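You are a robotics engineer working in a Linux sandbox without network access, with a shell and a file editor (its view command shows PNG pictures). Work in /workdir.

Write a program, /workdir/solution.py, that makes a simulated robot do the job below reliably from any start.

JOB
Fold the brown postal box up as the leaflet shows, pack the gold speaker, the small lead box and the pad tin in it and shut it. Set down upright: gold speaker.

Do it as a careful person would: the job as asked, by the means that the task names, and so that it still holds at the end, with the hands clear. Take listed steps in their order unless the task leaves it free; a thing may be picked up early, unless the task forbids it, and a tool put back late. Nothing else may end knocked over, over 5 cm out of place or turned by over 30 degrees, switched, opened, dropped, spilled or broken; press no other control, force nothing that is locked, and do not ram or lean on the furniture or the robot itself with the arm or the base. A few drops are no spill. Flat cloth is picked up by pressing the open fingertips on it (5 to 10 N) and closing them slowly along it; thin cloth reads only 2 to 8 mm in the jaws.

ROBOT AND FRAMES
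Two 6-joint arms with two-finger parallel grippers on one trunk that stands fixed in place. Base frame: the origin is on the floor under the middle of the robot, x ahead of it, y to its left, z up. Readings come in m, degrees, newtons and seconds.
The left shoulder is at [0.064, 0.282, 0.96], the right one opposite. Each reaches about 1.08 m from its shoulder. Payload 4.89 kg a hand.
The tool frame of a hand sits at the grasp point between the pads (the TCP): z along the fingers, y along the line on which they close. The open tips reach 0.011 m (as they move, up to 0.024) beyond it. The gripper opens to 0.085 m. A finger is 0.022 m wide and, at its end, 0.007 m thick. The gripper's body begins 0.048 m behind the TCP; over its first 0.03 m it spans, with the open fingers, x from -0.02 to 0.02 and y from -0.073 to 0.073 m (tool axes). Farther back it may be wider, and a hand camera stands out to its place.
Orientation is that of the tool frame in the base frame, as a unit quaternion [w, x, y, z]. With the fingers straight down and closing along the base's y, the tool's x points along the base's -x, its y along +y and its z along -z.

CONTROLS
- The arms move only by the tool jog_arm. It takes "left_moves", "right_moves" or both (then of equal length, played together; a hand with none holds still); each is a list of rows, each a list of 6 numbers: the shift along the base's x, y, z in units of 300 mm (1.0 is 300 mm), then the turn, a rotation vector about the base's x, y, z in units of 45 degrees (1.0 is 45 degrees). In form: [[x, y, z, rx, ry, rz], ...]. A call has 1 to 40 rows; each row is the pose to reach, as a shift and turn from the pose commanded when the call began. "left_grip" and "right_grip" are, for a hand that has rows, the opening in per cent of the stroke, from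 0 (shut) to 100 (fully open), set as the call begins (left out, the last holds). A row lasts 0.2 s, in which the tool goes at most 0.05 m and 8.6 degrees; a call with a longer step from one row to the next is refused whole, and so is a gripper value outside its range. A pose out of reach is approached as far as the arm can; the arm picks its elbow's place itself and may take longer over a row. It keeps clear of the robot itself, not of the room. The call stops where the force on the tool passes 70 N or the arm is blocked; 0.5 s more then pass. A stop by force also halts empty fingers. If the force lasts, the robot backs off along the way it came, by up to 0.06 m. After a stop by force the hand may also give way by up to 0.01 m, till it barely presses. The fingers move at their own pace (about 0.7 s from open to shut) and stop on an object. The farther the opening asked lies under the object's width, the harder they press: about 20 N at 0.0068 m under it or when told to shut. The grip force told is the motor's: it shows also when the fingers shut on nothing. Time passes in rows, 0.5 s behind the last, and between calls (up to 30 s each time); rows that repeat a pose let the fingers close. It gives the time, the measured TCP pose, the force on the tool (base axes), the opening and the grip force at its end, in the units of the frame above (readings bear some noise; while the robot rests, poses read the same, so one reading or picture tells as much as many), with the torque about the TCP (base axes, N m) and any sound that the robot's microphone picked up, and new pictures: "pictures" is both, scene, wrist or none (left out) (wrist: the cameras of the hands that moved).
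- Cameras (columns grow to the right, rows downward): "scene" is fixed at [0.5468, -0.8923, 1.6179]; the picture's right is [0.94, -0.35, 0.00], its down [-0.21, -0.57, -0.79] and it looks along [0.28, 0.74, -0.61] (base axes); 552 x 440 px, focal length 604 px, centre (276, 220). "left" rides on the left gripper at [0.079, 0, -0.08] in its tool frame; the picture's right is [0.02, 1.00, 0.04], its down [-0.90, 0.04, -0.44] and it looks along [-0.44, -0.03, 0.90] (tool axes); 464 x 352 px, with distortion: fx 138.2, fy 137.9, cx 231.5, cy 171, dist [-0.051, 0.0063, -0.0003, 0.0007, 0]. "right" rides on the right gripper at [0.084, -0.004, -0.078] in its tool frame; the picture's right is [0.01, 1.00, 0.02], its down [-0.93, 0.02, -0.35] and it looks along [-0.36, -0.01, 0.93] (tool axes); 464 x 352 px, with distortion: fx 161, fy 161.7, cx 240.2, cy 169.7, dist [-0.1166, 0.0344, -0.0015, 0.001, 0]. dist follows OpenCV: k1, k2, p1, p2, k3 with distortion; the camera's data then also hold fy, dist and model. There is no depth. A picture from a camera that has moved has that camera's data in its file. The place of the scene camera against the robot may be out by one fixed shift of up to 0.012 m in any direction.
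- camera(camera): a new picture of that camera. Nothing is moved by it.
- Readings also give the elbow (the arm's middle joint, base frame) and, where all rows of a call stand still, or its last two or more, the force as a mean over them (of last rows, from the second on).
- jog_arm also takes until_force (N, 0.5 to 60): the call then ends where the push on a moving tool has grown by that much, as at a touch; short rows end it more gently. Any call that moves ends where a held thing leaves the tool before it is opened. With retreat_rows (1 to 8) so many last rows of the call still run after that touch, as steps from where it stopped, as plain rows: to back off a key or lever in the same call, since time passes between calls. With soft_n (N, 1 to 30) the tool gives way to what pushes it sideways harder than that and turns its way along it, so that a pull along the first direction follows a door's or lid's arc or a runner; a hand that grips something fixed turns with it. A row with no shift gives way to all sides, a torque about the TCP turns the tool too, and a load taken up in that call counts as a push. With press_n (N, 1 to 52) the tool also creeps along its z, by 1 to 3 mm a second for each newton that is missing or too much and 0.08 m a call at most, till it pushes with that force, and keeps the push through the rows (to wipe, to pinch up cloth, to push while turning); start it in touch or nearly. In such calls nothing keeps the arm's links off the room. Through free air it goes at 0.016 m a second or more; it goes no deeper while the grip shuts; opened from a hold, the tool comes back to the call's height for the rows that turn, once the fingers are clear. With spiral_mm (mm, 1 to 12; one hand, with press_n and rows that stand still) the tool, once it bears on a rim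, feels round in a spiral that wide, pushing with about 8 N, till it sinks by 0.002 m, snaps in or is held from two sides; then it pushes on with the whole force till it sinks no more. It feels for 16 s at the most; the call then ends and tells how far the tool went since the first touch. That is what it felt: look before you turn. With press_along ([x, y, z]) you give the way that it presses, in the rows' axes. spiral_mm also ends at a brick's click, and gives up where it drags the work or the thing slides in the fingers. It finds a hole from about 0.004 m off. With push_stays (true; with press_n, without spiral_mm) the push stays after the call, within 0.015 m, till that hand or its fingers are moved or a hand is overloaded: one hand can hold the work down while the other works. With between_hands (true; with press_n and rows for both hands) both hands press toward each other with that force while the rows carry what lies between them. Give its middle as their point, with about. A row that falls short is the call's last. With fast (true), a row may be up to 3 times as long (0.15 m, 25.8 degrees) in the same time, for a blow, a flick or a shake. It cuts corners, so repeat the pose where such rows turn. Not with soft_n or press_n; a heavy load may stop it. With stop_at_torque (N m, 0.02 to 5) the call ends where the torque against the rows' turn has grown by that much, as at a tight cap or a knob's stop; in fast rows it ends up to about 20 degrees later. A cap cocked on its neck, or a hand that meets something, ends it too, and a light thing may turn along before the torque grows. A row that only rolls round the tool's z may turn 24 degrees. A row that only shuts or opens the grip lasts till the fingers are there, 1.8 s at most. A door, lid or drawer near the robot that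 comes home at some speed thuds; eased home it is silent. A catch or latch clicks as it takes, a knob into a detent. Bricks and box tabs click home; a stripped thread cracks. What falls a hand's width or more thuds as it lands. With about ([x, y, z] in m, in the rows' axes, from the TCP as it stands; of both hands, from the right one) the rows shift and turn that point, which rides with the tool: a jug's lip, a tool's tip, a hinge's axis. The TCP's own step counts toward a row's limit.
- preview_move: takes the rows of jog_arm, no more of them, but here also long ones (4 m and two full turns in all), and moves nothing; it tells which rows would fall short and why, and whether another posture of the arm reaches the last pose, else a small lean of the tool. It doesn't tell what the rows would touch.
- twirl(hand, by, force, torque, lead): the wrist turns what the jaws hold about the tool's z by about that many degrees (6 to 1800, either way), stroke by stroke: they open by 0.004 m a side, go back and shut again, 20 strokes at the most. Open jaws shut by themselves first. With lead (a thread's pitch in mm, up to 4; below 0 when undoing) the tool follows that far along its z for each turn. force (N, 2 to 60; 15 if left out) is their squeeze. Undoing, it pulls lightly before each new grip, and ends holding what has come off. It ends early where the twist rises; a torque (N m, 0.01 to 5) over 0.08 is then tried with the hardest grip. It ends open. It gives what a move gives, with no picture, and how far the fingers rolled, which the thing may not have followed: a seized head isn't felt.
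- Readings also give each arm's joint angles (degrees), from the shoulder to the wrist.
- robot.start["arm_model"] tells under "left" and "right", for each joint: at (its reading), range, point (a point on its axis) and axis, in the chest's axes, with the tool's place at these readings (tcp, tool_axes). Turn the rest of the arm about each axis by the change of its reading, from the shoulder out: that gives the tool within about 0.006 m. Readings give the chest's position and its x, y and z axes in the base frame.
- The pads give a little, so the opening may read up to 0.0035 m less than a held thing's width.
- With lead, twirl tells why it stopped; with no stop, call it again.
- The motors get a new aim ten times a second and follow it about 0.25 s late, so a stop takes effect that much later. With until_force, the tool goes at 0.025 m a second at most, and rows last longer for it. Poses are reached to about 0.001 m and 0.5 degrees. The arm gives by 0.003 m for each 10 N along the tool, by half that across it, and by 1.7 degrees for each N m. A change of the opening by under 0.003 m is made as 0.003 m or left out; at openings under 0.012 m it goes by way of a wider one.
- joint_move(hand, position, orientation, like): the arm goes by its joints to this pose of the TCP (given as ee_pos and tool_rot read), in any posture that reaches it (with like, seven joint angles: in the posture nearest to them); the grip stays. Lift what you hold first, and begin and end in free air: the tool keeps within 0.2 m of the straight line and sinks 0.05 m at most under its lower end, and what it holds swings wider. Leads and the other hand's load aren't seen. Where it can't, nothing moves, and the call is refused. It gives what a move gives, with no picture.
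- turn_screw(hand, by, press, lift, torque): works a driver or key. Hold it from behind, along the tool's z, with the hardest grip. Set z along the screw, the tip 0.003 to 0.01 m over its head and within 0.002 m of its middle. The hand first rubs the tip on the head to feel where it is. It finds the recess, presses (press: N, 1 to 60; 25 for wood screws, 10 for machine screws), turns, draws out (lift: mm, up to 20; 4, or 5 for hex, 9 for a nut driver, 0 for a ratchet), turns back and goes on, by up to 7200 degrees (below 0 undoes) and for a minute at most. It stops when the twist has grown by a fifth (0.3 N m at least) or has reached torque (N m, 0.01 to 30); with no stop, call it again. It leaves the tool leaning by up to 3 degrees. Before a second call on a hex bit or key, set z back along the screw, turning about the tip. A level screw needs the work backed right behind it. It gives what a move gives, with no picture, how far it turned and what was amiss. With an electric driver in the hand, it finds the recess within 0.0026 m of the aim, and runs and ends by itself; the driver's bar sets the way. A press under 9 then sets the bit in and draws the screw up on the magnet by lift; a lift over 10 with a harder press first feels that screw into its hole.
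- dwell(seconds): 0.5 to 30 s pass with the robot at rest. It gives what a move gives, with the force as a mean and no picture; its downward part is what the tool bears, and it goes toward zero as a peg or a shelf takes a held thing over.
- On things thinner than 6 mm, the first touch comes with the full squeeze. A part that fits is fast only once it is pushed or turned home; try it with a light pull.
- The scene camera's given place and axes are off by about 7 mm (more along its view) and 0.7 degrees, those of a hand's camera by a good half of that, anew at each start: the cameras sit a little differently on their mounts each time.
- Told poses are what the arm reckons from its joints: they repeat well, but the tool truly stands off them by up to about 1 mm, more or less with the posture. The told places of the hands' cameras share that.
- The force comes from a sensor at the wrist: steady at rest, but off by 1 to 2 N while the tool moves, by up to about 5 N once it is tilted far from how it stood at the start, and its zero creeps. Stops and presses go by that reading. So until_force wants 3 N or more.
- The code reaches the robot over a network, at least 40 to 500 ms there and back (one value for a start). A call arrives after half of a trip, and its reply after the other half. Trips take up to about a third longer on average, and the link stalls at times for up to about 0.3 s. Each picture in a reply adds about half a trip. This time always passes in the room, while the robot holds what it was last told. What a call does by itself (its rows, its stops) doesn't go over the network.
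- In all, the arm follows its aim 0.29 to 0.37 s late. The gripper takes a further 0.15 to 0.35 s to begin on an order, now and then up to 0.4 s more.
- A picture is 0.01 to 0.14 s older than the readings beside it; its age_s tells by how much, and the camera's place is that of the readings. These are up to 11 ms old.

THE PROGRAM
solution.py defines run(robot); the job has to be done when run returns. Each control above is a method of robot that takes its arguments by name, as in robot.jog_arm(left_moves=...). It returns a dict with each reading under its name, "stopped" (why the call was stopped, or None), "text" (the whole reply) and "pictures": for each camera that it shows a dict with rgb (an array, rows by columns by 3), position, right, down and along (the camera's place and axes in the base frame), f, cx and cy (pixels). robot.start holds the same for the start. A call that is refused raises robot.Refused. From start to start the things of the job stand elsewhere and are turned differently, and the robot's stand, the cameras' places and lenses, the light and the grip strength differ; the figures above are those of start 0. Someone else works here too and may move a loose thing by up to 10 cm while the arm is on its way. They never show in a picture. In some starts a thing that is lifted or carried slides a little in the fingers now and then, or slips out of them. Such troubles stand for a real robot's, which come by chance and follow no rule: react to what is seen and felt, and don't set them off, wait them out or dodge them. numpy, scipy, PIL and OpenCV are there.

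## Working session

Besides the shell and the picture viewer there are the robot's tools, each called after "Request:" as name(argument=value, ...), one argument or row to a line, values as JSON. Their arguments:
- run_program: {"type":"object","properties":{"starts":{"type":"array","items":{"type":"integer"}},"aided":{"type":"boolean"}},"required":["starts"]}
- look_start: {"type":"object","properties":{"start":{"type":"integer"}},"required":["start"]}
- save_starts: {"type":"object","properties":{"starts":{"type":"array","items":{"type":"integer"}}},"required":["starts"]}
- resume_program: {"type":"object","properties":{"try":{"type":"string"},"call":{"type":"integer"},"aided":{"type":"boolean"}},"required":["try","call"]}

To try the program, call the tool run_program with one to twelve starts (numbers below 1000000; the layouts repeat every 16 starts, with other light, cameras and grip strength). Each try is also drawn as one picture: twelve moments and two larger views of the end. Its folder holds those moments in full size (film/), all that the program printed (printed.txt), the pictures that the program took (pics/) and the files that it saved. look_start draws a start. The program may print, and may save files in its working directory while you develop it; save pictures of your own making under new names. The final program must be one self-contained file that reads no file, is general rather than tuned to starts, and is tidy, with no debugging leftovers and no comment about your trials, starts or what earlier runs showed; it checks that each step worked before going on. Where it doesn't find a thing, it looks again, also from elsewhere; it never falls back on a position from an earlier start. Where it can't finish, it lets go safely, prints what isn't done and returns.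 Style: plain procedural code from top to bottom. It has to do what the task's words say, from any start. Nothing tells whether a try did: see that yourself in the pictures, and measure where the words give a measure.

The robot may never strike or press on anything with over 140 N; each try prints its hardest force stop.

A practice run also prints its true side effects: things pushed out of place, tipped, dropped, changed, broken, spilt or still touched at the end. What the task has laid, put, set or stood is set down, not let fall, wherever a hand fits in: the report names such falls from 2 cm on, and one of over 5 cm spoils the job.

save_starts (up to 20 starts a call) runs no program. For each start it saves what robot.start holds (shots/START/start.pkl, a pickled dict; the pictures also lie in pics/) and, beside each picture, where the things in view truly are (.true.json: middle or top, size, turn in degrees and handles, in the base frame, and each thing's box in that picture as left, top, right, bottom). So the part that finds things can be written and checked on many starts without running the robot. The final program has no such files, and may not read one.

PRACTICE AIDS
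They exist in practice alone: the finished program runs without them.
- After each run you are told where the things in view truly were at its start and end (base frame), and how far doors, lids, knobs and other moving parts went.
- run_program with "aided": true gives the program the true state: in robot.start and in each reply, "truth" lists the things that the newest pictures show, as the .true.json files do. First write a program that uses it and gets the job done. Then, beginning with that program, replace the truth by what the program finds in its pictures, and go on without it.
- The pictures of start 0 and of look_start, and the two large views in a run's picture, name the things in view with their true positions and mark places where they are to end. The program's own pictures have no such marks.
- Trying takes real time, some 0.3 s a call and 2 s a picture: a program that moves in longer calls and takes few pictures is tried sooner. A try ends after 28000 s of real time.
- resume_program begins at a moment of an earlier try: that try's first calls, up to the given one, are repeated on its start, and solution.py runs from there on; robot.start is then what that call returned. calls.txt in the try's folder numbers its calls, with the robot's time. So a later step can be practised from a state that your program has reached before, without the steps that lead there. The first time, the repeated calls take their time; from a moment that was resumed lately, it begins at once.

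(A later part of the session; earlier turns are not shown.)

```bash
cd /workdir && ls dev && wc -l dev/*.py
```

```text
aid.py
arm.py
b.py
b.sh
core.py
core_v1.py
e1.py
e2.py
e3.py
e4.py
ed.py
flow.py
l.py
l.sh
lib0.py
m.py
main.py
see.py
see_v1.py
sim.py
steps.py
steps_v1.py
steps_v2.py
t.py
v.py
vis.py
    71 dev/aid.py
    43 dev/arm.py
     9 dev/b.py
   148 dev/core.py
   114 dev/core_v1.py
    24 dev/e1.py
    10 dev/e2.py
     3 dev/e3.py
    15 dev/e4.py
     8 dev/ed.py
   327 dev/flow.py
    22 dev/l.py
    67 dev/lib0.py
    13 dev/m.py
    17 dev/main.py
   295 dev/see.py
   261 dev/see_v1.py
   173 dev/sim.py
   237 dev/steps.py
   244 dev/steps_v1.py
   244 dev/steps_v2.py
    47 dev/t.py
    30 dev/v.py
    21 dev/vis.py
  2443 total
```

```bash
cd /workdir && cat dev/core.py dev/see.py
```

```text
import re
from types import SimpleNamespace

import cv2
import numpy as np
from scipy.ndimage import gaussian_filter1d, grey_erosion, map_coordinates
from scipy.spatial.transform import Rotation

HANDS = ("left", "right")
SHOULDERS = {"left": np.array([60, 420, 960]), "right": np.array([60, -420, 960])}
DOWN = np.array([0, 0, -1])
CARD = 3.0
CELL = 5
ITEMS = {"gold speaker": SimpleNamespace(round=True, widths=(48, 48), height=50, hold=26),
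         "small lead box": SimpleNamespace(round=False, widths=(36, 46), height=30, hold=15),
         "pad tin": SimpleNamespace(round=True, widths=(42, 42), height=24, hold=10)}


def sin(angle):
    return np.sin(np.radians(angle))


def cos(angle):
    return np.cos(np.radians(angle))


def shift(x, y, z):
    pose = np.eye(4)
    pose[:3, 3] = x, y, z
    return pose


def turn(axis, angle):
    pose = np.eye(4)
    i, j = {"x": (1, 2), "y": (2, 0), "z": (0, 1)}[axis]
    pose[i, i] = pose[j, j] = cos(angle)
    pose[j, i] = sin(angle)
    pose[i, j] = -sin(angle)
    return pose


def turn_between(a, b):
    return Rotation.from_matrix(b[:3, :3] @ a[:3, :3].T).as_rotvec(degrees=True)


def blend(a, b, part):
    pose = a + (b - a) * part
    pose[:3, :3] = Rotation.from_rotvec(turn_between(a, b) * part, degrees=True).as_matrix() @ a[:3, :3]
    return pose


def tip_length(opening):
    """How far the fingertips stand beyond the TCP at this opening."""
    return np.sqrt(57.5 ** 2 - (opening / 2 - 5.6) ** 2) - 33.2


def fingers(opening, camera):
    """TCP pose of a hand pointing down, with the middle of its fingertips at the origin."""
    return shift(0, 0, tip_length(opening)) @ turn("z", camera) @ turn("x", 180)


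def measured(job, hand):
    w, x, y, z = job.reply[hand + "_tool_rot"]
    pose = shift(*1000 * np.array(job.reply[hand + "_ee_pos"]))
    pose[:3, :3] = Rotation.from_quat([x, y, z, w]).as_matrix()
    return pose


def force(job, hand):
    return np.array(job.reply[hand + "_wrist_force"])


def opening(job, hand):
    return 1000 * job.reply[hand + "_opening"]


def move_hands(job, paths, grips=None, speed=200, rest=0, carrying=False, **options):
    rows = {hand: [job.aim[hand]] for hand in paths}
    for goals in zip(*paths.values()):
        starts = [rows[hand][-1] for hand in paths]
        count = max(max(np.linalg.norm((b - a)[:3, 3]) / (0.2 * speed), np.linalg.norm(turn_between(a, b)) / 8.4)
                    for a, b in zip(starts, goals))
        count = int(count) + 1
        for hand, a, b in zip(paths, starts, goals):
            rows[hand] += [blend(a, b, (k + 1) / count) for k in range(count)]
    rows = {hand: poses[1:] + poses[-1:] * rest for hand, poses in rows.items()}
    for first in range(0, max(map(len, rows.values())), 40):
        call = dict(options)
        for hand, poses in rows.items():
            part, start = poses[first:first + 40], job.aim[hand]
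            call[hand + "_moves"] = [np.r_[(p - start)[:3, 3] / 300, turn_between(start, p) / 45].tolist() for p in part]
            if first == 0 and grips and grips.get(hand) is not None:
                call[hand + "_grip"] = min(100.0, grips[hand] / 0.85)
            job.aim[hand] = part[-1]
        job.reply = job.robot.jog_arm(**call)
        job.sounds += "".join(re.findall("heard:.*", job.reply["text"]))
        if job.reply["stopped"] or "out of reach" in job.reply["text"]:
            reason, wanted = job.reply["text"], dict(job.aim)
            job.aim.update({hand: measured(job, hand) for hand in (HANDS if job.reply["stopped"] else paths)})
            for hand in set(HANDS) - set(paths):
                if np.linalg.norm((wanted[hand] - job.aim[hand])[:3, 3]) > 2:
                    move(job, hand, [wanted[hand]], speed=40)
            if carrying or "held thing left" not in reason:
                return False
            row = re.search(r"row (\d+)", reason)
            done = first + (int(row[1]) - 1 if row else len(part) - 1)
            return move_hands(job, {hand: poses[done:] for hand, poses in rows.items()}, grips, speed, **options)
    return True


def move(job, hand, path, grip=None, **options):
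    return move_hands(job, {hand: path}, {hand: grip}, **options)


def up(pose, height):
    return shift(0, 0, height) @ pose


def wrist(hand, pose):
    return transform(pose, [0, 0, -242]) - SHOULDERS[hand]


def spare_reach(hand, pose):
    x, y, z = wrist(hand, pose)
    return 820 - np.hypot(np.hypot(x, y) - 105, z)


def wrist_roll(hand, pose):
    x, y, _ = wrist(hand, pose)
    pan = np.arctan2(y, x) + np.sign(SHOULDERS[hand][1]) * np.arcsin(133 / max(133, np.hypot(x, y)))
    return (heading(pose) - np.degrees(pan)) % 360 - 180


def leaning(hand, point, lean):
    """A frame at the point whose upright leans toward the hand's shoulder."""
    x, y, _ = point - SHOULDERS[hand]
    away = turn("z", np.degrees(np.arctan2(y, x)))
    return shift(*point) @ away @ turn("y", -lean) @ away.T


def lookout(hand, point, camera=180):
    return within_reach(hand, shift(*point) @ fingers(85, camera))


def within_reach(hand, pose):
    while spare_reach(hand, pose) < 30:
        pose = shift(*-0.02 * wrist(hand, pose)[:2], 0) @ pose
    return pose


def make_view(job, hand, picture):
    """The picture with its camera's data; colours are in units of the table's, the brighter part of the first picture."""
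    pose = shift(*1000 * np.array(picture["position"]))
    pose[:3, :3] = Rotation.from_matrix(np.transpose([picture["right"], picture["down"], picture["along"]])).as_matrix()
    image = np.float32(picture["rgb"])
    part = image[:2 * len(image) // 3].reshape(-1, 3)
    light = part[:, 1] + part[:, 2]
    white = job.white.setdefault(hand, np.median(part[light >= np.percentile(light, 55)], axis=0))
    return SimpleNamespace(hand=hand, pose=pose, image=image, colours=image / white, dist=picture.get("dist", [0] * 5),
                           focal=np.array([picture["f"], picture.get("fy", picture["f"])]),
                           centre=np.array([picture["cx"], picture["cy"]]) - 0.5)


def transform(pose, points):
    return np.asarray(points) @ pose[:3, :3].T + pose[:3, 3]


def project(job, view, points):
    """Pixels of points in the base frame; points out of sight land far outside the picture."""
    mount = job.mount[view.hand]
    local = (transform(np.linalg.inv(view.pose), points) - mount[:3]) @ Rotation.from_rotvec(mount[3:], degrees=True).as_matrix()
    x, y = np.moveaxis(local[..., :2] / np.maximum(local[..., 2:], 1), -1, 0).clip(-9, 9)
    k1, k2, p1, p2, k3 = view.dist
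    square = x * x + y * y
    gain = 1 + square * (k1 + square * (k2 + square * k3))
    bent = np.stack([x * gain + 2 * p1 * x * y + p2 * (square + 2 * x * x),
                     y * gain + 2 * p2 * x * y + p1 * (square + 2 * y * y)], -1)
    return np.where(((square < 5) & (local[..., 2] > 10))[..., None], bent * view.focal + view.centre, -999)


def sample(image, pixels):
    return cv2.remap(image, np.float32(pixels), None, cv2.INTER_LINEAR)


def warmth(colours):
    return (colours[..., 0] - colours[..., 2]) / (colours[..., 0] + colours[..., 2] + 20)


def panels(job):
    """Frame and outline of each panel of the box as it is folded now."""
    L, W, H, lid, flap = job.L, job.W, job.H, job.lid, job.flap

    def strip(length, half, taper=0):
        return [(0, -half), (length, taper - half), (length, half - taper), (0, half)]
    plan = [("front", "floor", 0, -W / 2, -90, strip(H, L / 2)),
            ("top", "front", H, 0, 0, strip(6.6, L / 2 - 4)),
            ("inner", "top", 6.6, 0, 0, strip(H - 1.5, L / 2 - 4)),
            ("back", "floor", 0, W / 2, 90, strip(H, L / 2)),
            ("lid", "back", H, 0, 0, strip(lid, L / 2 - 5)),
            ("flap", "lid", lid, 0, 0, strip(flap, L / 2 - 10, 11))]
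    for side in -1, 1:
        curve = [(0, .05), (.3, .105), (.6, .24), (.82, .39), (1, .55), (1, .78), (0, .95)]
        plan += [(("side", side), "floor", side * L / 2, 0, 90 - 90 * side, strip(H, W / 2 - 3.5)),
                 (("tab", side), "inner", H - 1.5, side * 0.285 * L, 0, strip(3, 0.095 * L)),
                 (("wing", side), "lid", 0, side * (5 - L / 2), -90 * side, [(a * flap, side * b * lid) for a, b in curve])]
        for end, ear in (-1, 0.31 * L), (1, 60.5):
            shape = [(0, 2.5), (ear, 2.5), (ear, H - 11), (0.68 * ear, H - 2), (0, H - 2)]
            plan.append((("ear", side, end), ("side", side), 0, side * end * (W / 2 - 3.5), 90 * side * end,
                         [(a, -side * end * b) for a, b in shape]))
    found = {"floor": (job.box @ shift(0, 0, CARD / 2), np.array(strip(L, W / 2)) - [L / 2, 0])}
    for name, parent, x, y, outward, outline in plan:
        found[name] = found[parent][0] @ shift(x, y, 0) @ turn("z", outward) @ turn("y", -job.folds.get(name, 0)), np.array(outline)
    return found


def faces(job):
    return [transform(frame, np.c_[outline, np.full(len(outline), level)])
            for frame, outline in panels(job).values() for level in (-CARD / 2, CARD / 2)]


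def borders(polygons, count=12):
    """Points along the edges of each polygon."""
    parts = np.arange(count)[:, None] / count
    return [(p[:, None] + (np.roll(p, -1, 0) - p)[:, None] * parts).reshape(-1, 3) for p in polygons]


def silhouette(job, view, polygons, zoom=1):
    mask = np.zeros(np.multiply(view.image.shape[:2], zoom), np.uint8)
    for border in borders(polygons):
        pixels = project(job, view, border)
        pixels = pixels[pixels[:, 0] != -999]
        if len(pixels) > 2:
            cv2.fillPoly(mask, [np.int32(16 * zoom * pixels)], 1, shift=4)
    return mask


def match_edges(job, view, reach):
    """Pairs points on the outline of the modelled box with the card's edge within reach (mm) of them."""
    polygons = faces(job)
    points = np.vstack(borders(polygons))
    pixels = project(job, view, points)
    along = np.roll(pixels, -1, 0) - pixels
    normal = along[:, ::-1] * [1, -1] / (np.linalg.norm(along, axis=1, keepdims=True) + 1e-9)
    mask = cv2.morphologyEx(silhouette(job, view, polygons, 6), cv2.MORPH_CLOSE, np.ones((19, 19)))
    ahead, behind = (sample(mask, 6 * (pixels + way * normal)[None])[0] for way in (0.25, -0.25))
    normal[ahead > behind] *= -1
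    index = np.flatnonzero((ahead != behind) & ((np.arange(len(points)) + 1) % 12 > 2))
    if not len(index):
        return index, pixels[index], normal[index]
    scale = view.focal[0] / np.linalg.norm(job.box[:3, 3] - view.pose[:3, 3])
    steps = np.arange(-int(4 * reach * scale) - 12, int(4 * reach * scale) + 13) / 4
    colours = sample(view.image, pixels[index, None] + normal[index, None] * steps[:, None])
    inside, outside = colours[:, :-20], colours[:, 20:]
    rise = gaussian_filter1d(colours[..., 2], 2.5, order=1)[:, 10:-10]
    rise *= (warmth(inside) - warmth(outside) > 0.08) & (outside[..., 2] > 1.15 * inside[..., 2]) & (inside[..., 0] > 0.25 * outside[..., 0])
    best = rise[:, 1:-1].argmax(1) + 1
    before, peak, after = (rise[np.arange(len(index)), best + k] for k in (-1, 0, 1))
    good = (np.minimum(before, after) > 0) & (peak >= np.maximum(before, after))
    offset = steps[best + 10] + (after - before) / (8 * (2 * peak - before - after) + 1e-9)
    return index[good], (pixels[index] + normal[index] * offset[:, None])[good], normal[index][good]


def fit_box(job, views, loose=(), height_doubt=0):
    """Fits the box's place and loose creases to the views; with a height_doubt, also its size and the camera mounts."""
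    def misfit(change):
        values = start.copy()
        values[free] += change * spread[free]
        job.box = shift(*values[:3]) @ turn("z", values[3])
        set_size(job, *values[4:7])
        job.mount = {"left": values[7:13], "right": values[13:19]}
        job.folds.update(zip(loose, values[19:]))
        points = np.vstack(borders(faces(job)))
        return np.concatenate([((project(job, view, points[index]) - seen) * normal).sum(1)
                               for view, (index, seen, normal) in zip(views, matches)])
    start = np.r_[job.box[:3, 3], heading(job.box), job.L, job.W, job.H, job.mount["left"], job.mount["right"],
                  [job.folds.get(name, 0) for name in loose]]
    spread = np.r_[15, 15, height_doubt, 5, (height_doubt > 0) * np.array([15, 15, 5] + [3, 3, 4, .4, .4, .4] * 2), [12] * len(loose)]
    free = spread > 0
    change = np.zeros(free.sum())
    for reach in 24, 12, 6, 4, 3:
        matches = [match_edges(job, view, reach) for view in views]
        errors = misfit(change)
        slopes = np.transpose([(misfit(change + step) - errors) / 0.01 for step in 0.01 * np.eye(len(change))])
        origin = errors - slopes @ change
        for tolerance in np.geomspace(reach / 3, 0.7, 5):
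            weighted = slopes.T / (1 + (errors / tolerance) ** 2)
            change = np.linalg.solve(weighted @ slopes + np.eye(len(change)), -weighted @ origin)
            errors = origin + slopes @ change
        errors = misfit(change)
    return np.sum(np.abs(errors) < 1)


def photograph(job, hand):
    return make_view(job, hand, job.robot.camera(camera=hand)["pictures"][hand])


def table_cells(height):
    x, y = np.mgrid[0:1300:CELL, -600:900:CELL]
    return np.dstack([x, y, np.full(x.shape, height)])


def read_map(cells, points):
    return map_coordinates(cells, np.moveaxis((points - table_cells(0)[0, 0])[..., :2] / CELL, -1, 0), order=1)


def card_evidence(view):
    """1 where the picture shows card, -1 where it shows something else and 0 where a dark hand hides it."""
    colours = view.colours
    tint = warmth(150 * colours)
    return np.float32(np.where((tint > 0.12) & (colours[..., 0] > 0.2), 1, -1.0 * (colours.max(-1) > 0.4)))


def search_box(job, views, turns, span):
    """Moves the model, by span at most, to where it best covers the card seen; tells whether it found such a place."""
    cells = table_cells(job.box[2, 3])
    evidence = [sample(card_evidence(view), project(job, view, cells)) for view in views]
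    start, found = job.box, []
    for angle in turns:
        job.box = start @ turn("z", angle)
        polygons = [p - start[:3, 3] for p in faces(job)]
        score = -9.0 * (np.linalg.norm(cells - start[:3, 3], axis=-1) > span)
        for view, seen in zip(views, evidence):
            eye = (view.pose - start)[:3, 3]
            shape = footprint([eye + (p - eye) * eye[2] / np.maximum(eye[2] - p[:, 2:], 50) for p in polygons])
            score += overlap(seen, 1.5 * shape - 0.5 * cv2.dilate(shape, np.ones((7, 7)))) / shape.sum() / len(views)
        best = np.unravel_index(score.argmax(), score.shape)
        found.append((score[best], shift(*cells[best] - start[:3, 3]) @ job.box))
    score, job.box = max(found + [(0.2, start)], key=lambda entry: entry[0])
    job.score = score
    return job.box is not start


def footprint(polygons):
    shape = np.zeros((241, 241), np.float32)
    for polygon in polygons:
        cv2.fillPoly(shape, [np.int32(16 * (polygon[:, 1::-1] / CELL + 120))], 1, shift=4)
    return shape


def overlap(cells, shape):
    return cv2.filter2D(np.float32(cells), -1, shape, borderType=cv2.BORDER_CONSTANT)


def map_table(job, views):
    """Finds how far each cell lies behind the table's front edge, and how far from other things."""
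    cells = table_cells(job.box[2, 3])
    own = np.zeros(cells.shape[:2], np.float32)
    for polygon in faces(job):
        cv2.fillPoly(own, [np.int32((polygon - cells[0, 0])[:, 1::-1] / CELL + 0.5)], 1)
    near_own = cv2.dilate(own, np.ones((7, 7))) > 0
    plain, marked, step = (np.zeros(own.shape) for _ in range(3))
    for view in views:
        local = transform(np.linalg.inv(view.pose), cells)
        pixels = project(job, view, cells)
        colours = sample(cv2.GaussianBlur(view.colours, (0, 0), 0.7), pixels)
        light = np.log(colours.mean(-1) + 0.1)
        hidden = (colours.max(-1) == 0) | ((local[..., 1] > 0) & (colours.max(-1) < 0.4) & (warmth(150 * colours) < 0.1))
        visible = (cv2.dilate(np.uint8(hidden), np.ones((11, 11))) == 0) & (local[..., 1] < 0.4 * local[..., 2])
        ahead, across = np.gradient(light)
        busy = ((np.hypot(ahead, across) > 0.035) | (warmth(150 * colours) > 0.1)) & ~near_own | (warmth(150 * colours) < -0.15)
        plain += visible & ~busy
        marked += visible & busy
        step += np.clip(ahead, -0.08, 0.08) * (visible & ~near_own & (cells[..., 0] > 175))
    lines = []
    for angle in np.arange(-15, 15.5, 0.5):
        depth = cells @ [cos(angle), sin(angle), 0]
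        votes, bounds = np.histogram(depth, np.arange(100 + CELL / 2, job.box[:3, 3] @ [cos(angle), sin(angle), 0], CELL), weights=step)
        lines.append((votes.max(), angle, bounds[votes.argmax()] + CELL / 2))
    _, job.edge_angle, edge = max(lines)
    job.depth = cells @ [cos(job.edge_angle), sin(job.edge_angle), 0] - edge
    taken = np.uint8((marked > 0) & (marked >= plain) & (job.depth > 25))
    count, labels, stats, _ = cv2.connectedComponentsWithStats(taken)
    taken[stats[labels, cv2.CC_STAT_AREA] < 12] = 0
    taken = cv2.morphologyEx(taken, cv2.MORPH_CLOSE, cv2.getStructuringElement(cv2.MORPH_ELLIPSE, (15, 15)))
    job.clearance = CELL * cv2.distanceTransform(1 - taken, cv2.DIST_L2, 5)


def top_patterns(name, colours, x, y):
    """Pairs of a colour's share in each cell and the weights with which it belongs on the top of an item."""
    red, green, blue = np.moveaxis(colours, -1, 0)
    tint = warmth(150 * colours)

    def weights(distance, surround):
        inside = np.clip(0.5 - distance / 3, 0, 1)
        around = np.clip(3 - distance / 3, 0, 1) - inside
        return inside / inside.sum() - surround * around / around.sum()
    if name == "gold speaker":
        gold = np.clip((red - blue - 0.15) / 0.25, 0, 1) * (tint > 0.38) * (green > 0.56 * red)
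        return [(gold, weights(np.hypot(x, y) - 24, 0.6))]
    if name == "pad tin":
        label = (green > 1.08 * red) & (green > 1.12 * blue) & (green > 0.35)
        return [(label, weights(np.hypot(x, y) - 18.5, 0.8))]
    orange = (green < 0.8 * red) & (red - green > 0.9 * (green - blue)) & (red > 0.5)
    white = np.clip((colours.min(-1) - 0.4) / 0.6, 0, 1)
    return [(orange, weights(np.maximum(abs(x) - 18, abs(y + 14.5) - 8.5), 0.7)),
            (white, weights(np.maximum(abs(x) - 18, abs(y - 8.5) - 14.5), 0.3))]


def spot_item(job, view, name, near, span):
    """Pose of the foot of an item that stands within span of a place, or None if the view doesn't show it."""
    cell = span / 70
    x, y = np.mgrid[-70:71, -70:71] * cell
    cells = np.dstack([x + near[0], y + near[1], np.full(x.shape, job.box[2, 3] + 4 + ITEMS[name].height)])
    colours = sample(view.colours, project(job, view, cells))
    x, y = np.mgrid[-int(40 / cell):int(40 / cell) + 1, -int(40 / cell):int(40 / cell) + 1] * cell
    found = []
    for angle in [0] if ITEMS[name].round else range(0, 360, 3):
        patterns = top_patterns(name, colours, x * cos(angle) + y * sin(angle), y * cos(angle) - x * sin(angle))
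        score = np.prod([overlap(share, weights).clip(0) for share, weights in patterns], axis=0) ** (1 / len(patterns))
        best = np.unravel_index(score.argmax(), score.shape)
        found.append((score[best], shift(*cells[best][:2], job.box[2, 3] + 4) @ turn("z", angle)))
    score, pose = max(found, key=lambda entry: entry[0])
    job.debug = score
    return pose if score > 0.42 else None


def set_size(job, length, width, height):
    job.L, job.W, job.H = length, width, height
    job.lid, job.flap = width - 9.8, height - 7.5


def read_fold(job, view, name, expected):
    """The angle of a crease at which the modelled box best covers the card in the view."""
    evidence, scores = card_evidence(view), {}
    for angle in range(0, 130, 5):
        job.folds[name] = angle
        scores[angle] = np.sum(silhouette(job, view, faces(job)) * evidence) - abs(angle - expected) / 2
    job.folds[name] = max(scores, key=scores.get)
    return job.folds[name]


def apart(a, b):
    """The farthest that a point near the box lies from itself in these two poses."""
    return np.linalg.norm((a - b)[:2, 3]) + 100 * np.linalg.norm((a - b)[:2, 0])


def locate(job, views, loose=()):
    """Finds the box anew and tells how far it has moved."""
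    before = job.box
    if not search_box(job, views, range(-45, 46, 3), 150):
        return np.inf
    fit_box(job, views, loose)
    return apart(before, job.box)
```

```bash
cd /workdir && cat dev/steps.py
```

```text
def polar(radius, angle):
    return radius * np.array([cos(angle), 0, sin(angle)])


def crease_frame(job, x, y, outward):
    return job.box @ shift(x, y, 0) @ turn("z", outward)


def travel(job, hand, pose, grip=None, height=110, **options):
    """Goes to the pose by way of a height above the table, rolling the wrist the way that it can."""
    level = job.box[2, 3] + height + 24
    start, goal = (up(p, max(0, level - p[2, 3])) for p in (job.aim[hand], pose))
    if job.aim[hand][2, 3] < level - 1:
        move(job, hand, [start], rest=1)
        if np.linalg.norm((measured(job, hand) - job.aim[hand])[:3, 3]) > 2.5:
            job.aim[hand] = measured(job, hand)
    roll = wrist_roll(hand, goal) - wrist_roll(hand, start)
    middle = blend(start @ turn("z", -roll / 2), goal @ turn("z", roll / 2), 0.5)
    return move(job, hand, [middle, goal, pose], grip, **options)


def hold_down(job, hand, x, y, lean=32, raised=0):
    side = 1 if hand == "right" else -1
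    pose = job.box @ shift(x, y, CARD) @ turn("x", side * lean) @ shift(0, side * 5, 0) @ fingers(0, 180)
    radius = y - job.W / 2
    arc = [shift(*job.box[:3, 1] * radius * (cos(a) - 1)) @ up(pose, 6 + radius * sin(a)) for a in np.linspace(raised, 0, 1 + raised // 6)]
    travel(job, hand, arc[0], 0, height=180 if raised else 110)
    move(job, hand, arc, speed=50, rest=1)
    free = force(job, hand)
    if not press(job, hand, DOWN, 30, 17, 32):
        return False
    return move(job, hand, [shift(*(force(job, hand) - free)[:2] / 2.2, 0) @ job.aim[hand]])


def lift_edge(job, hand, frame, camera, width, angle, preload=7, shrink=0):
    def pose(point):
        return frame @ shift(*point) @ turn("y", 5) @ shift(-42.5, 0, 0) @ fingers(85, camera)
    radius = width - 3
    if preload:
        travel(job, hand, pose([width + 10, 0, 6]), 85, rest=2)
        if press(job, hand, DOWN, 4, 8.5, 10.5):
            frame = up(frame, measured(job, hand)[2, 3] - pose([0, 0, 0])[2, 3])
        move(job, hand, [pose([width + 9, 0, 0])], speed=30, rest=1)
        press(job, hand, -frame[:3, 0], preload, 11, 24)
        radius = width + (job.aim[hand] - pose([width, 0, 0]))[:3, 3] @ frame[:3, 0]
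    else:
        move(job, hand, [pose([width + 12, 0, 20]), pose([width + 8, 0, 1]), pose([radius, 0, 1])], speed=60)
    move(job, hand, [pose(polar(radius - shrink * min(1, a / 25), a)) for a in np.linspace(4, angle, 11)], speed=60, rest=2)
    move(job, hand, [pose(polar(width + 14, a)) for a in np.linspace(angle, 35, 3)], speed=100)


def push_over(job, frame, camera, width, angle, lean=10, tilt=0, begin=12, rest=4):
    def pose(a):
        point = polar(width, a) + polar(CARD / 2, a - 90) - polar(14, max(a, 90 - lean)) + [0, 0, CARD / 2]
        point[2] = max(point[2], 12 * sin(lean)) + 11 * abs(sin(tilt))
        return frame @ shift(*point) @ turn("y", lean) @ turn("x", tilt) @ shift(6.5, 0, 0) @ fingers(0, camera)
    start = shift(*(3 + 25 * sin(lean)) * frame[:3, 0]) @ pose(begin)
    travel(job, "left", start @ shift(0, 0, -45), 0, height=0 if begin < 30 else 110, rest=4)
    move(job, "left", [start] + [pose(a) for a in np.linspace(begin + 3, angle, 16)], speed=100, rest=rest)
    move(job, "left", [pose(a) for a in np.linspace(angle, min(60, angle / 2.5), 7)[1:]])


def fold_ear(job, side, end):
    hinge = job.box @ shift(side * job.L / 2, end * (job.W / 2 - 3.5), 0) @ turn("y", side * 6) @ shift(0, 0, job.H - 23)

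    def pose(angle, gap, lead=11):
        return (hinge @ turn("z", end * (90 + side * angle)) @ shift(job.H - 17, 0, 0)
                @ fingers(gap, 90 - 90 * side + end * side * lead * abs(cos(angle))))
    travel(job, "left", pose(-20, 56, 0), 56)
    move(job, "left", [pose(-15, 8)], 8, speed=20, rest=2)
    move(job, "left", [pose(a, 8) for a in np.linspace(-15, 157, 26)], rest=2)
    move(job, "left", [pose(a, 8, 0) for a in np.linspace(150, 85, 10)])
    move(job, "left", [pose(85, 3, 0)], 0, rest=4)
    caught = opening(job, "left") > 1.5
    move(job, "left", [pose(82, 8, 0)], 18, rest=3)
    return caught


def front_point(job, wall, bend, reach):
    return polar(job.H, wall) + polar(6.6, wall + bend / 2) + polar(reach, wall + bend) + polar(CARD / 2, wall + bend - 90) + [0, 0, CARD / 2]


def roll_front(job, x=20):
    H = job.H
    frame = crease_frame(job, x, -job.W / 2, -90)
    lift_edge(job, "right", frame @ shift(H + 3, 0, 0), 90, H + 3, 47, shrink=1)
    lift_edge(job, "right", frame, 90, 2 * H + 6, 70, preload=0, shrink=5)

    def pose(wall, bend, lean, reach, gap):
        point = front_point(job, wall, bend, H) - polar(H - reach, max(wall + bend, 90 - lean))
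        back = np.interp(wall + bend + lean, [150, 190], [6.5, 0])
        return frame @ shift(*point) @ turn("y", lean) @ shift(gap / 2 + back, 0, 0) @ fingers(gap, 90)
    start = shift(*8 * frame[:3, 0]) @ pose(12, 0, 3, 40, 58)
    move(job, "right", [up(start, 90)], 58, rest=2)
    keys = np.array([(14, 0, 3), (55, 0, 25), (84, 15, 30), (91, 40, 35), (88, 68, 38), (76, 90, 40)])
    keys = np.vstack([np.linspace(a, b, 5)[:-1] for a, b in zip(keys, keys[1:])] + [keys[-1:]])
    move(job, "right", [start] + [pose(*k, 42, 58) for k in keys], speed=70)
    for wall, bend, lean, reach in (81, 100, 32, 37), (85, 114, 22, 33), (88, 132, 10, 32), (90, 150, 2, 34), (90, 167, 0, 39):
        if np.linalg.norm(force(job, "right")) > 45:
            return False
        if force(job, "right")[2] > 15:
            move(job, "right", [job.aim["right"]], opening(job, "right") + 6, rest=2)
        gap = (CARD / 2 + 42 * cos(wall) - front_point(job, wall, bend, reach)[0]) / cos(lean)
        move(job, "right", [pose(wall, bend, lean, reach, gap)], gap, speed=50)
    for _ in range(4):
        move(job, "right", [pose(90, 180, 0, 40, 10)], 0, speed=30, rest=5)
        if opening(job, "right") < 11:
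            return opening(job, "right") > 7.5
        move(job, "right", [job.aim["right"]], opening(job, "right") + 8, rest=2)
    return False


def press(job, hand, direction, push, first, limit):
    start, free = job.aim[hand], force(job, hand)
    depth = first
    while depth <= limit:
        move(job, hand, [shift(*depth * direction) @ start], speed=40, rest=2)
        missing = push - (free - force(job, hand)) @ direction
        if missing < 0.2 * push:
            return True
        depth += max(1.5, missing / 2.2)
    return False


def heading(pose):
    return np.degrees(np.arctan2(pose[1, 0], pose[0, 0]))


def front_rim(job, x):
    return job.box @ shift(x, -job.W / 2 + 3.3, job.H + CARD)


def seat_tabs(job):
    """Presses the rolled wall's tabs into their slots: first with the wall pinched, to line them up, then with it loose."""
    pose = front_rim(job, 22 - job.L / 2) @ shift(0, 1, 0) @ turn("z", -35) @ turn("y", -32) @ shift(5, 0, 0) @ fingers(0, 90)
    travel(job, "left", up(pose, 12), 0)
    for _ in range(3):
        move(job, "right", [wall_grip(job)], 0, rest=4)
        press(job, "left", DOWN, 50, 20, 42)
        peek(job, "right")
        move(job, "right", [wall_grip(job)], 14, rest=4)
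        peek(job, "right")
        move(job, "left", [up(job.aim["left"], (force(job, "left")[2] - 60) / 3)], speed=30, rest=3)
        move(job, "left", [up(pose, 12)], speed=60, rest=1)
        peek(job, "right")
        if "click" in job.sounds:
            return True
    return False


def raise_back(job):
    frame = crease_frame(job, -55, job.W / 2, 90)
    span = job.H + job.lid
    lift_edge(job, "left", frame @ shift(span, 0, 0), 90, job.flap, 60, shrink=1)

    def pose(radius, angle, lean=45, gap=3):
        return frame @ shift(*polar(radius, angle)) @ shift(0, 0, CARD / 2) @ turn("y", lean) @ shift(0, 0, job.flap - 22) @ fingers(gap, 90)
    move(job, "left", [up(pose(span + 45, 0, gap=40), 50)], 40)
    move(job, "left", [pose(span + 45, 0, gap=40), pose(span, 0, gap=40)], speed=70)
    move(job, "left", [pose(span, 0)], 0, rest=6)
    if opening(job, "left") < 1.5:
        return False
    press(job, "left", frame[:3, 0], 5, 4, 14)
    radius = span + (job.aim["left"] - pose(span, 0))[:3, 3] @ frame[:3, 0]
    move(job, "left", [pose(radius, a, np.interp(a, [35, 97], [45, 10])) for a in np.linspace(0, 97, 20)], speed=100, rest=2)
    peek(job, "right")
    move(job, "left", [pose(radius, a, np.interp(a, [35, 97], [0, 10])) for a in np.linspace(97, 40, 12)] + [pose(span, 36, 0), pose(span, 36, 25)], speed=100)
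    move(job, "left", [job.aim["left"]], 85, rest=4)
    move(job, "left", [job.aim["left"] @ shift(0, 0, -50), shift(*150 * frame[:3, 0]) @ up(job.aim["left"], 40)])
    return True


def shut_lid(job, bent=110, lever=42):
    start = lid_pusher(job, 20, job.lid - 22)
    travel(job, "left", shift(*70 * job.box[:3, 1]) @ start, 0, height=200)
    path = [lid_pusher(job, a, np.interp(a, [60, 115], [job.lid - 22, lever])) for a in np.linspace(25, 148, 22)]
    move(job, "left", [start] + path, speed=100)
    start = flap_pusher(job, 143, 35)
    move(job, "right", [job.aim["right"] @ shift(0, 0, -20), job.aim["right"] @ shift(25, 0, -30), shift(*-25 * job.box[:3, 1]) @ start, start], speed=60)
    move(job, "right", [flap_pusher(job, 143, f) for f in np.linspace(40, bent, 10)], speed=60, rest=1)
    peek(job)
    give = {hand: shift(*(job.aim[hand] - measured(job, hand))[:3, 3]) for hand in HANDS}
    angles = np.linspace(143, 162, 8)
    move_hands(job, {"left": [give["left"] @ lid_pusher(job, a + 3, lever) for a in angles], "right": [give["right"] @ flap_pusher(job, a, bent) for a in angles]}, speed=60, rest=1)
    move(job, "right", [shift(*-15 * job.box[:3, 1]) @ job.aim["right"], job.aim["right"] @ shift(40, 0, -50)], speed=60)
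    peek(job)
    move(job, "left", [lid_pusher(job, a, lever) for a in np.linspace(169, 184, 7)], speed=40, rest=10)
    peek(job)
    move(job, "left", [up(job.aim["left"], 30)], speed=30)


def hold_rim(job):
    pose = front_rim(job, -55) @ shift(0, -4.8, 0) @ turn("x", 33) @ shift(0, 1, 0) @ fingers(0, 270)
    travel(job, "right", up(pose, 10), 0, rest=2)
    return press(job, "right", DOWN, 18, 16, 28)


def wall_grip(job):
    return front_rim(job, 20) @ shift(0, 0, -39) @ fingers(10, 0)


def take_front(job):
    path = []
    for tipped in np.linspace(58, 0, 13):
        back, _, height = polar(job.W - 8, 180 - tipped) + polar(job.H + CARD, 90 - tipped)
        path.append(job.box @ shift(20, job.W / 2 + back, height) @ turn("x", min(tipped, 12)) @ shift(0, -42.5, -18) @ fingers(85, 0))
    travel(job, "right", path[0], 85, height=180)
    move(job, "right", path, speed=70)
    for gap in 55, 30, 10:
        move(job, "right", [front_rim(job, 20) @ shift(0, 5 - gap / 2, -30) @ fingers(gap, 0)], gap, speed=30, rest=1)
    move(job, "right", [wall_grip(job)], speed=30)
    move(job, "right", [wall_grip(job)], 0, rest=4)
    caught = 7 < opening(job, "right") < 12
    move(job, "right", [wall_grip(job)], 40, rest=4)
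    return caught


def lid_point(job, angle, reach):
    return polar(job.H, min(angle, 90)) + polar(reach, angle) + [0, 0, CARD / 2]


def lid_pusher(job, angle, reach):
    lean = np.interp(angle, [110, 145, 180], [52, 30, 12])
    point = lid_point(job, angle, job.lid) + polar(CARD / 2, angle - 90) - polar(job.lid - reach, max(angle, 90 - lean))
    back = np.interp(angle + lean, [160, 200], [6, -5])
    return crease_frame(job, 0, job.W / 2, 90) @ shift(*point) @ turn("y", lean) @ shift(back, 0, 0) @ fingers(0, 90)


def flap_pusher(job, angle, flap):
    point = lid_point(job, angle, job.lid) + polar(job.flap - 16, angle + flap) + polar(CARD / 2, angle + flap - 90)
    return crease_frame(job, 0, job.W / 2, 90) @ shift(*point) @ turn("y", -10) @ shift(-11, 0, 0) @ fingers(0, 180)


def side_frame(job, side):
    return crease_frame(job, side * job.L / 2, job.W / 2 - 30, 90 - 90 * side)
```

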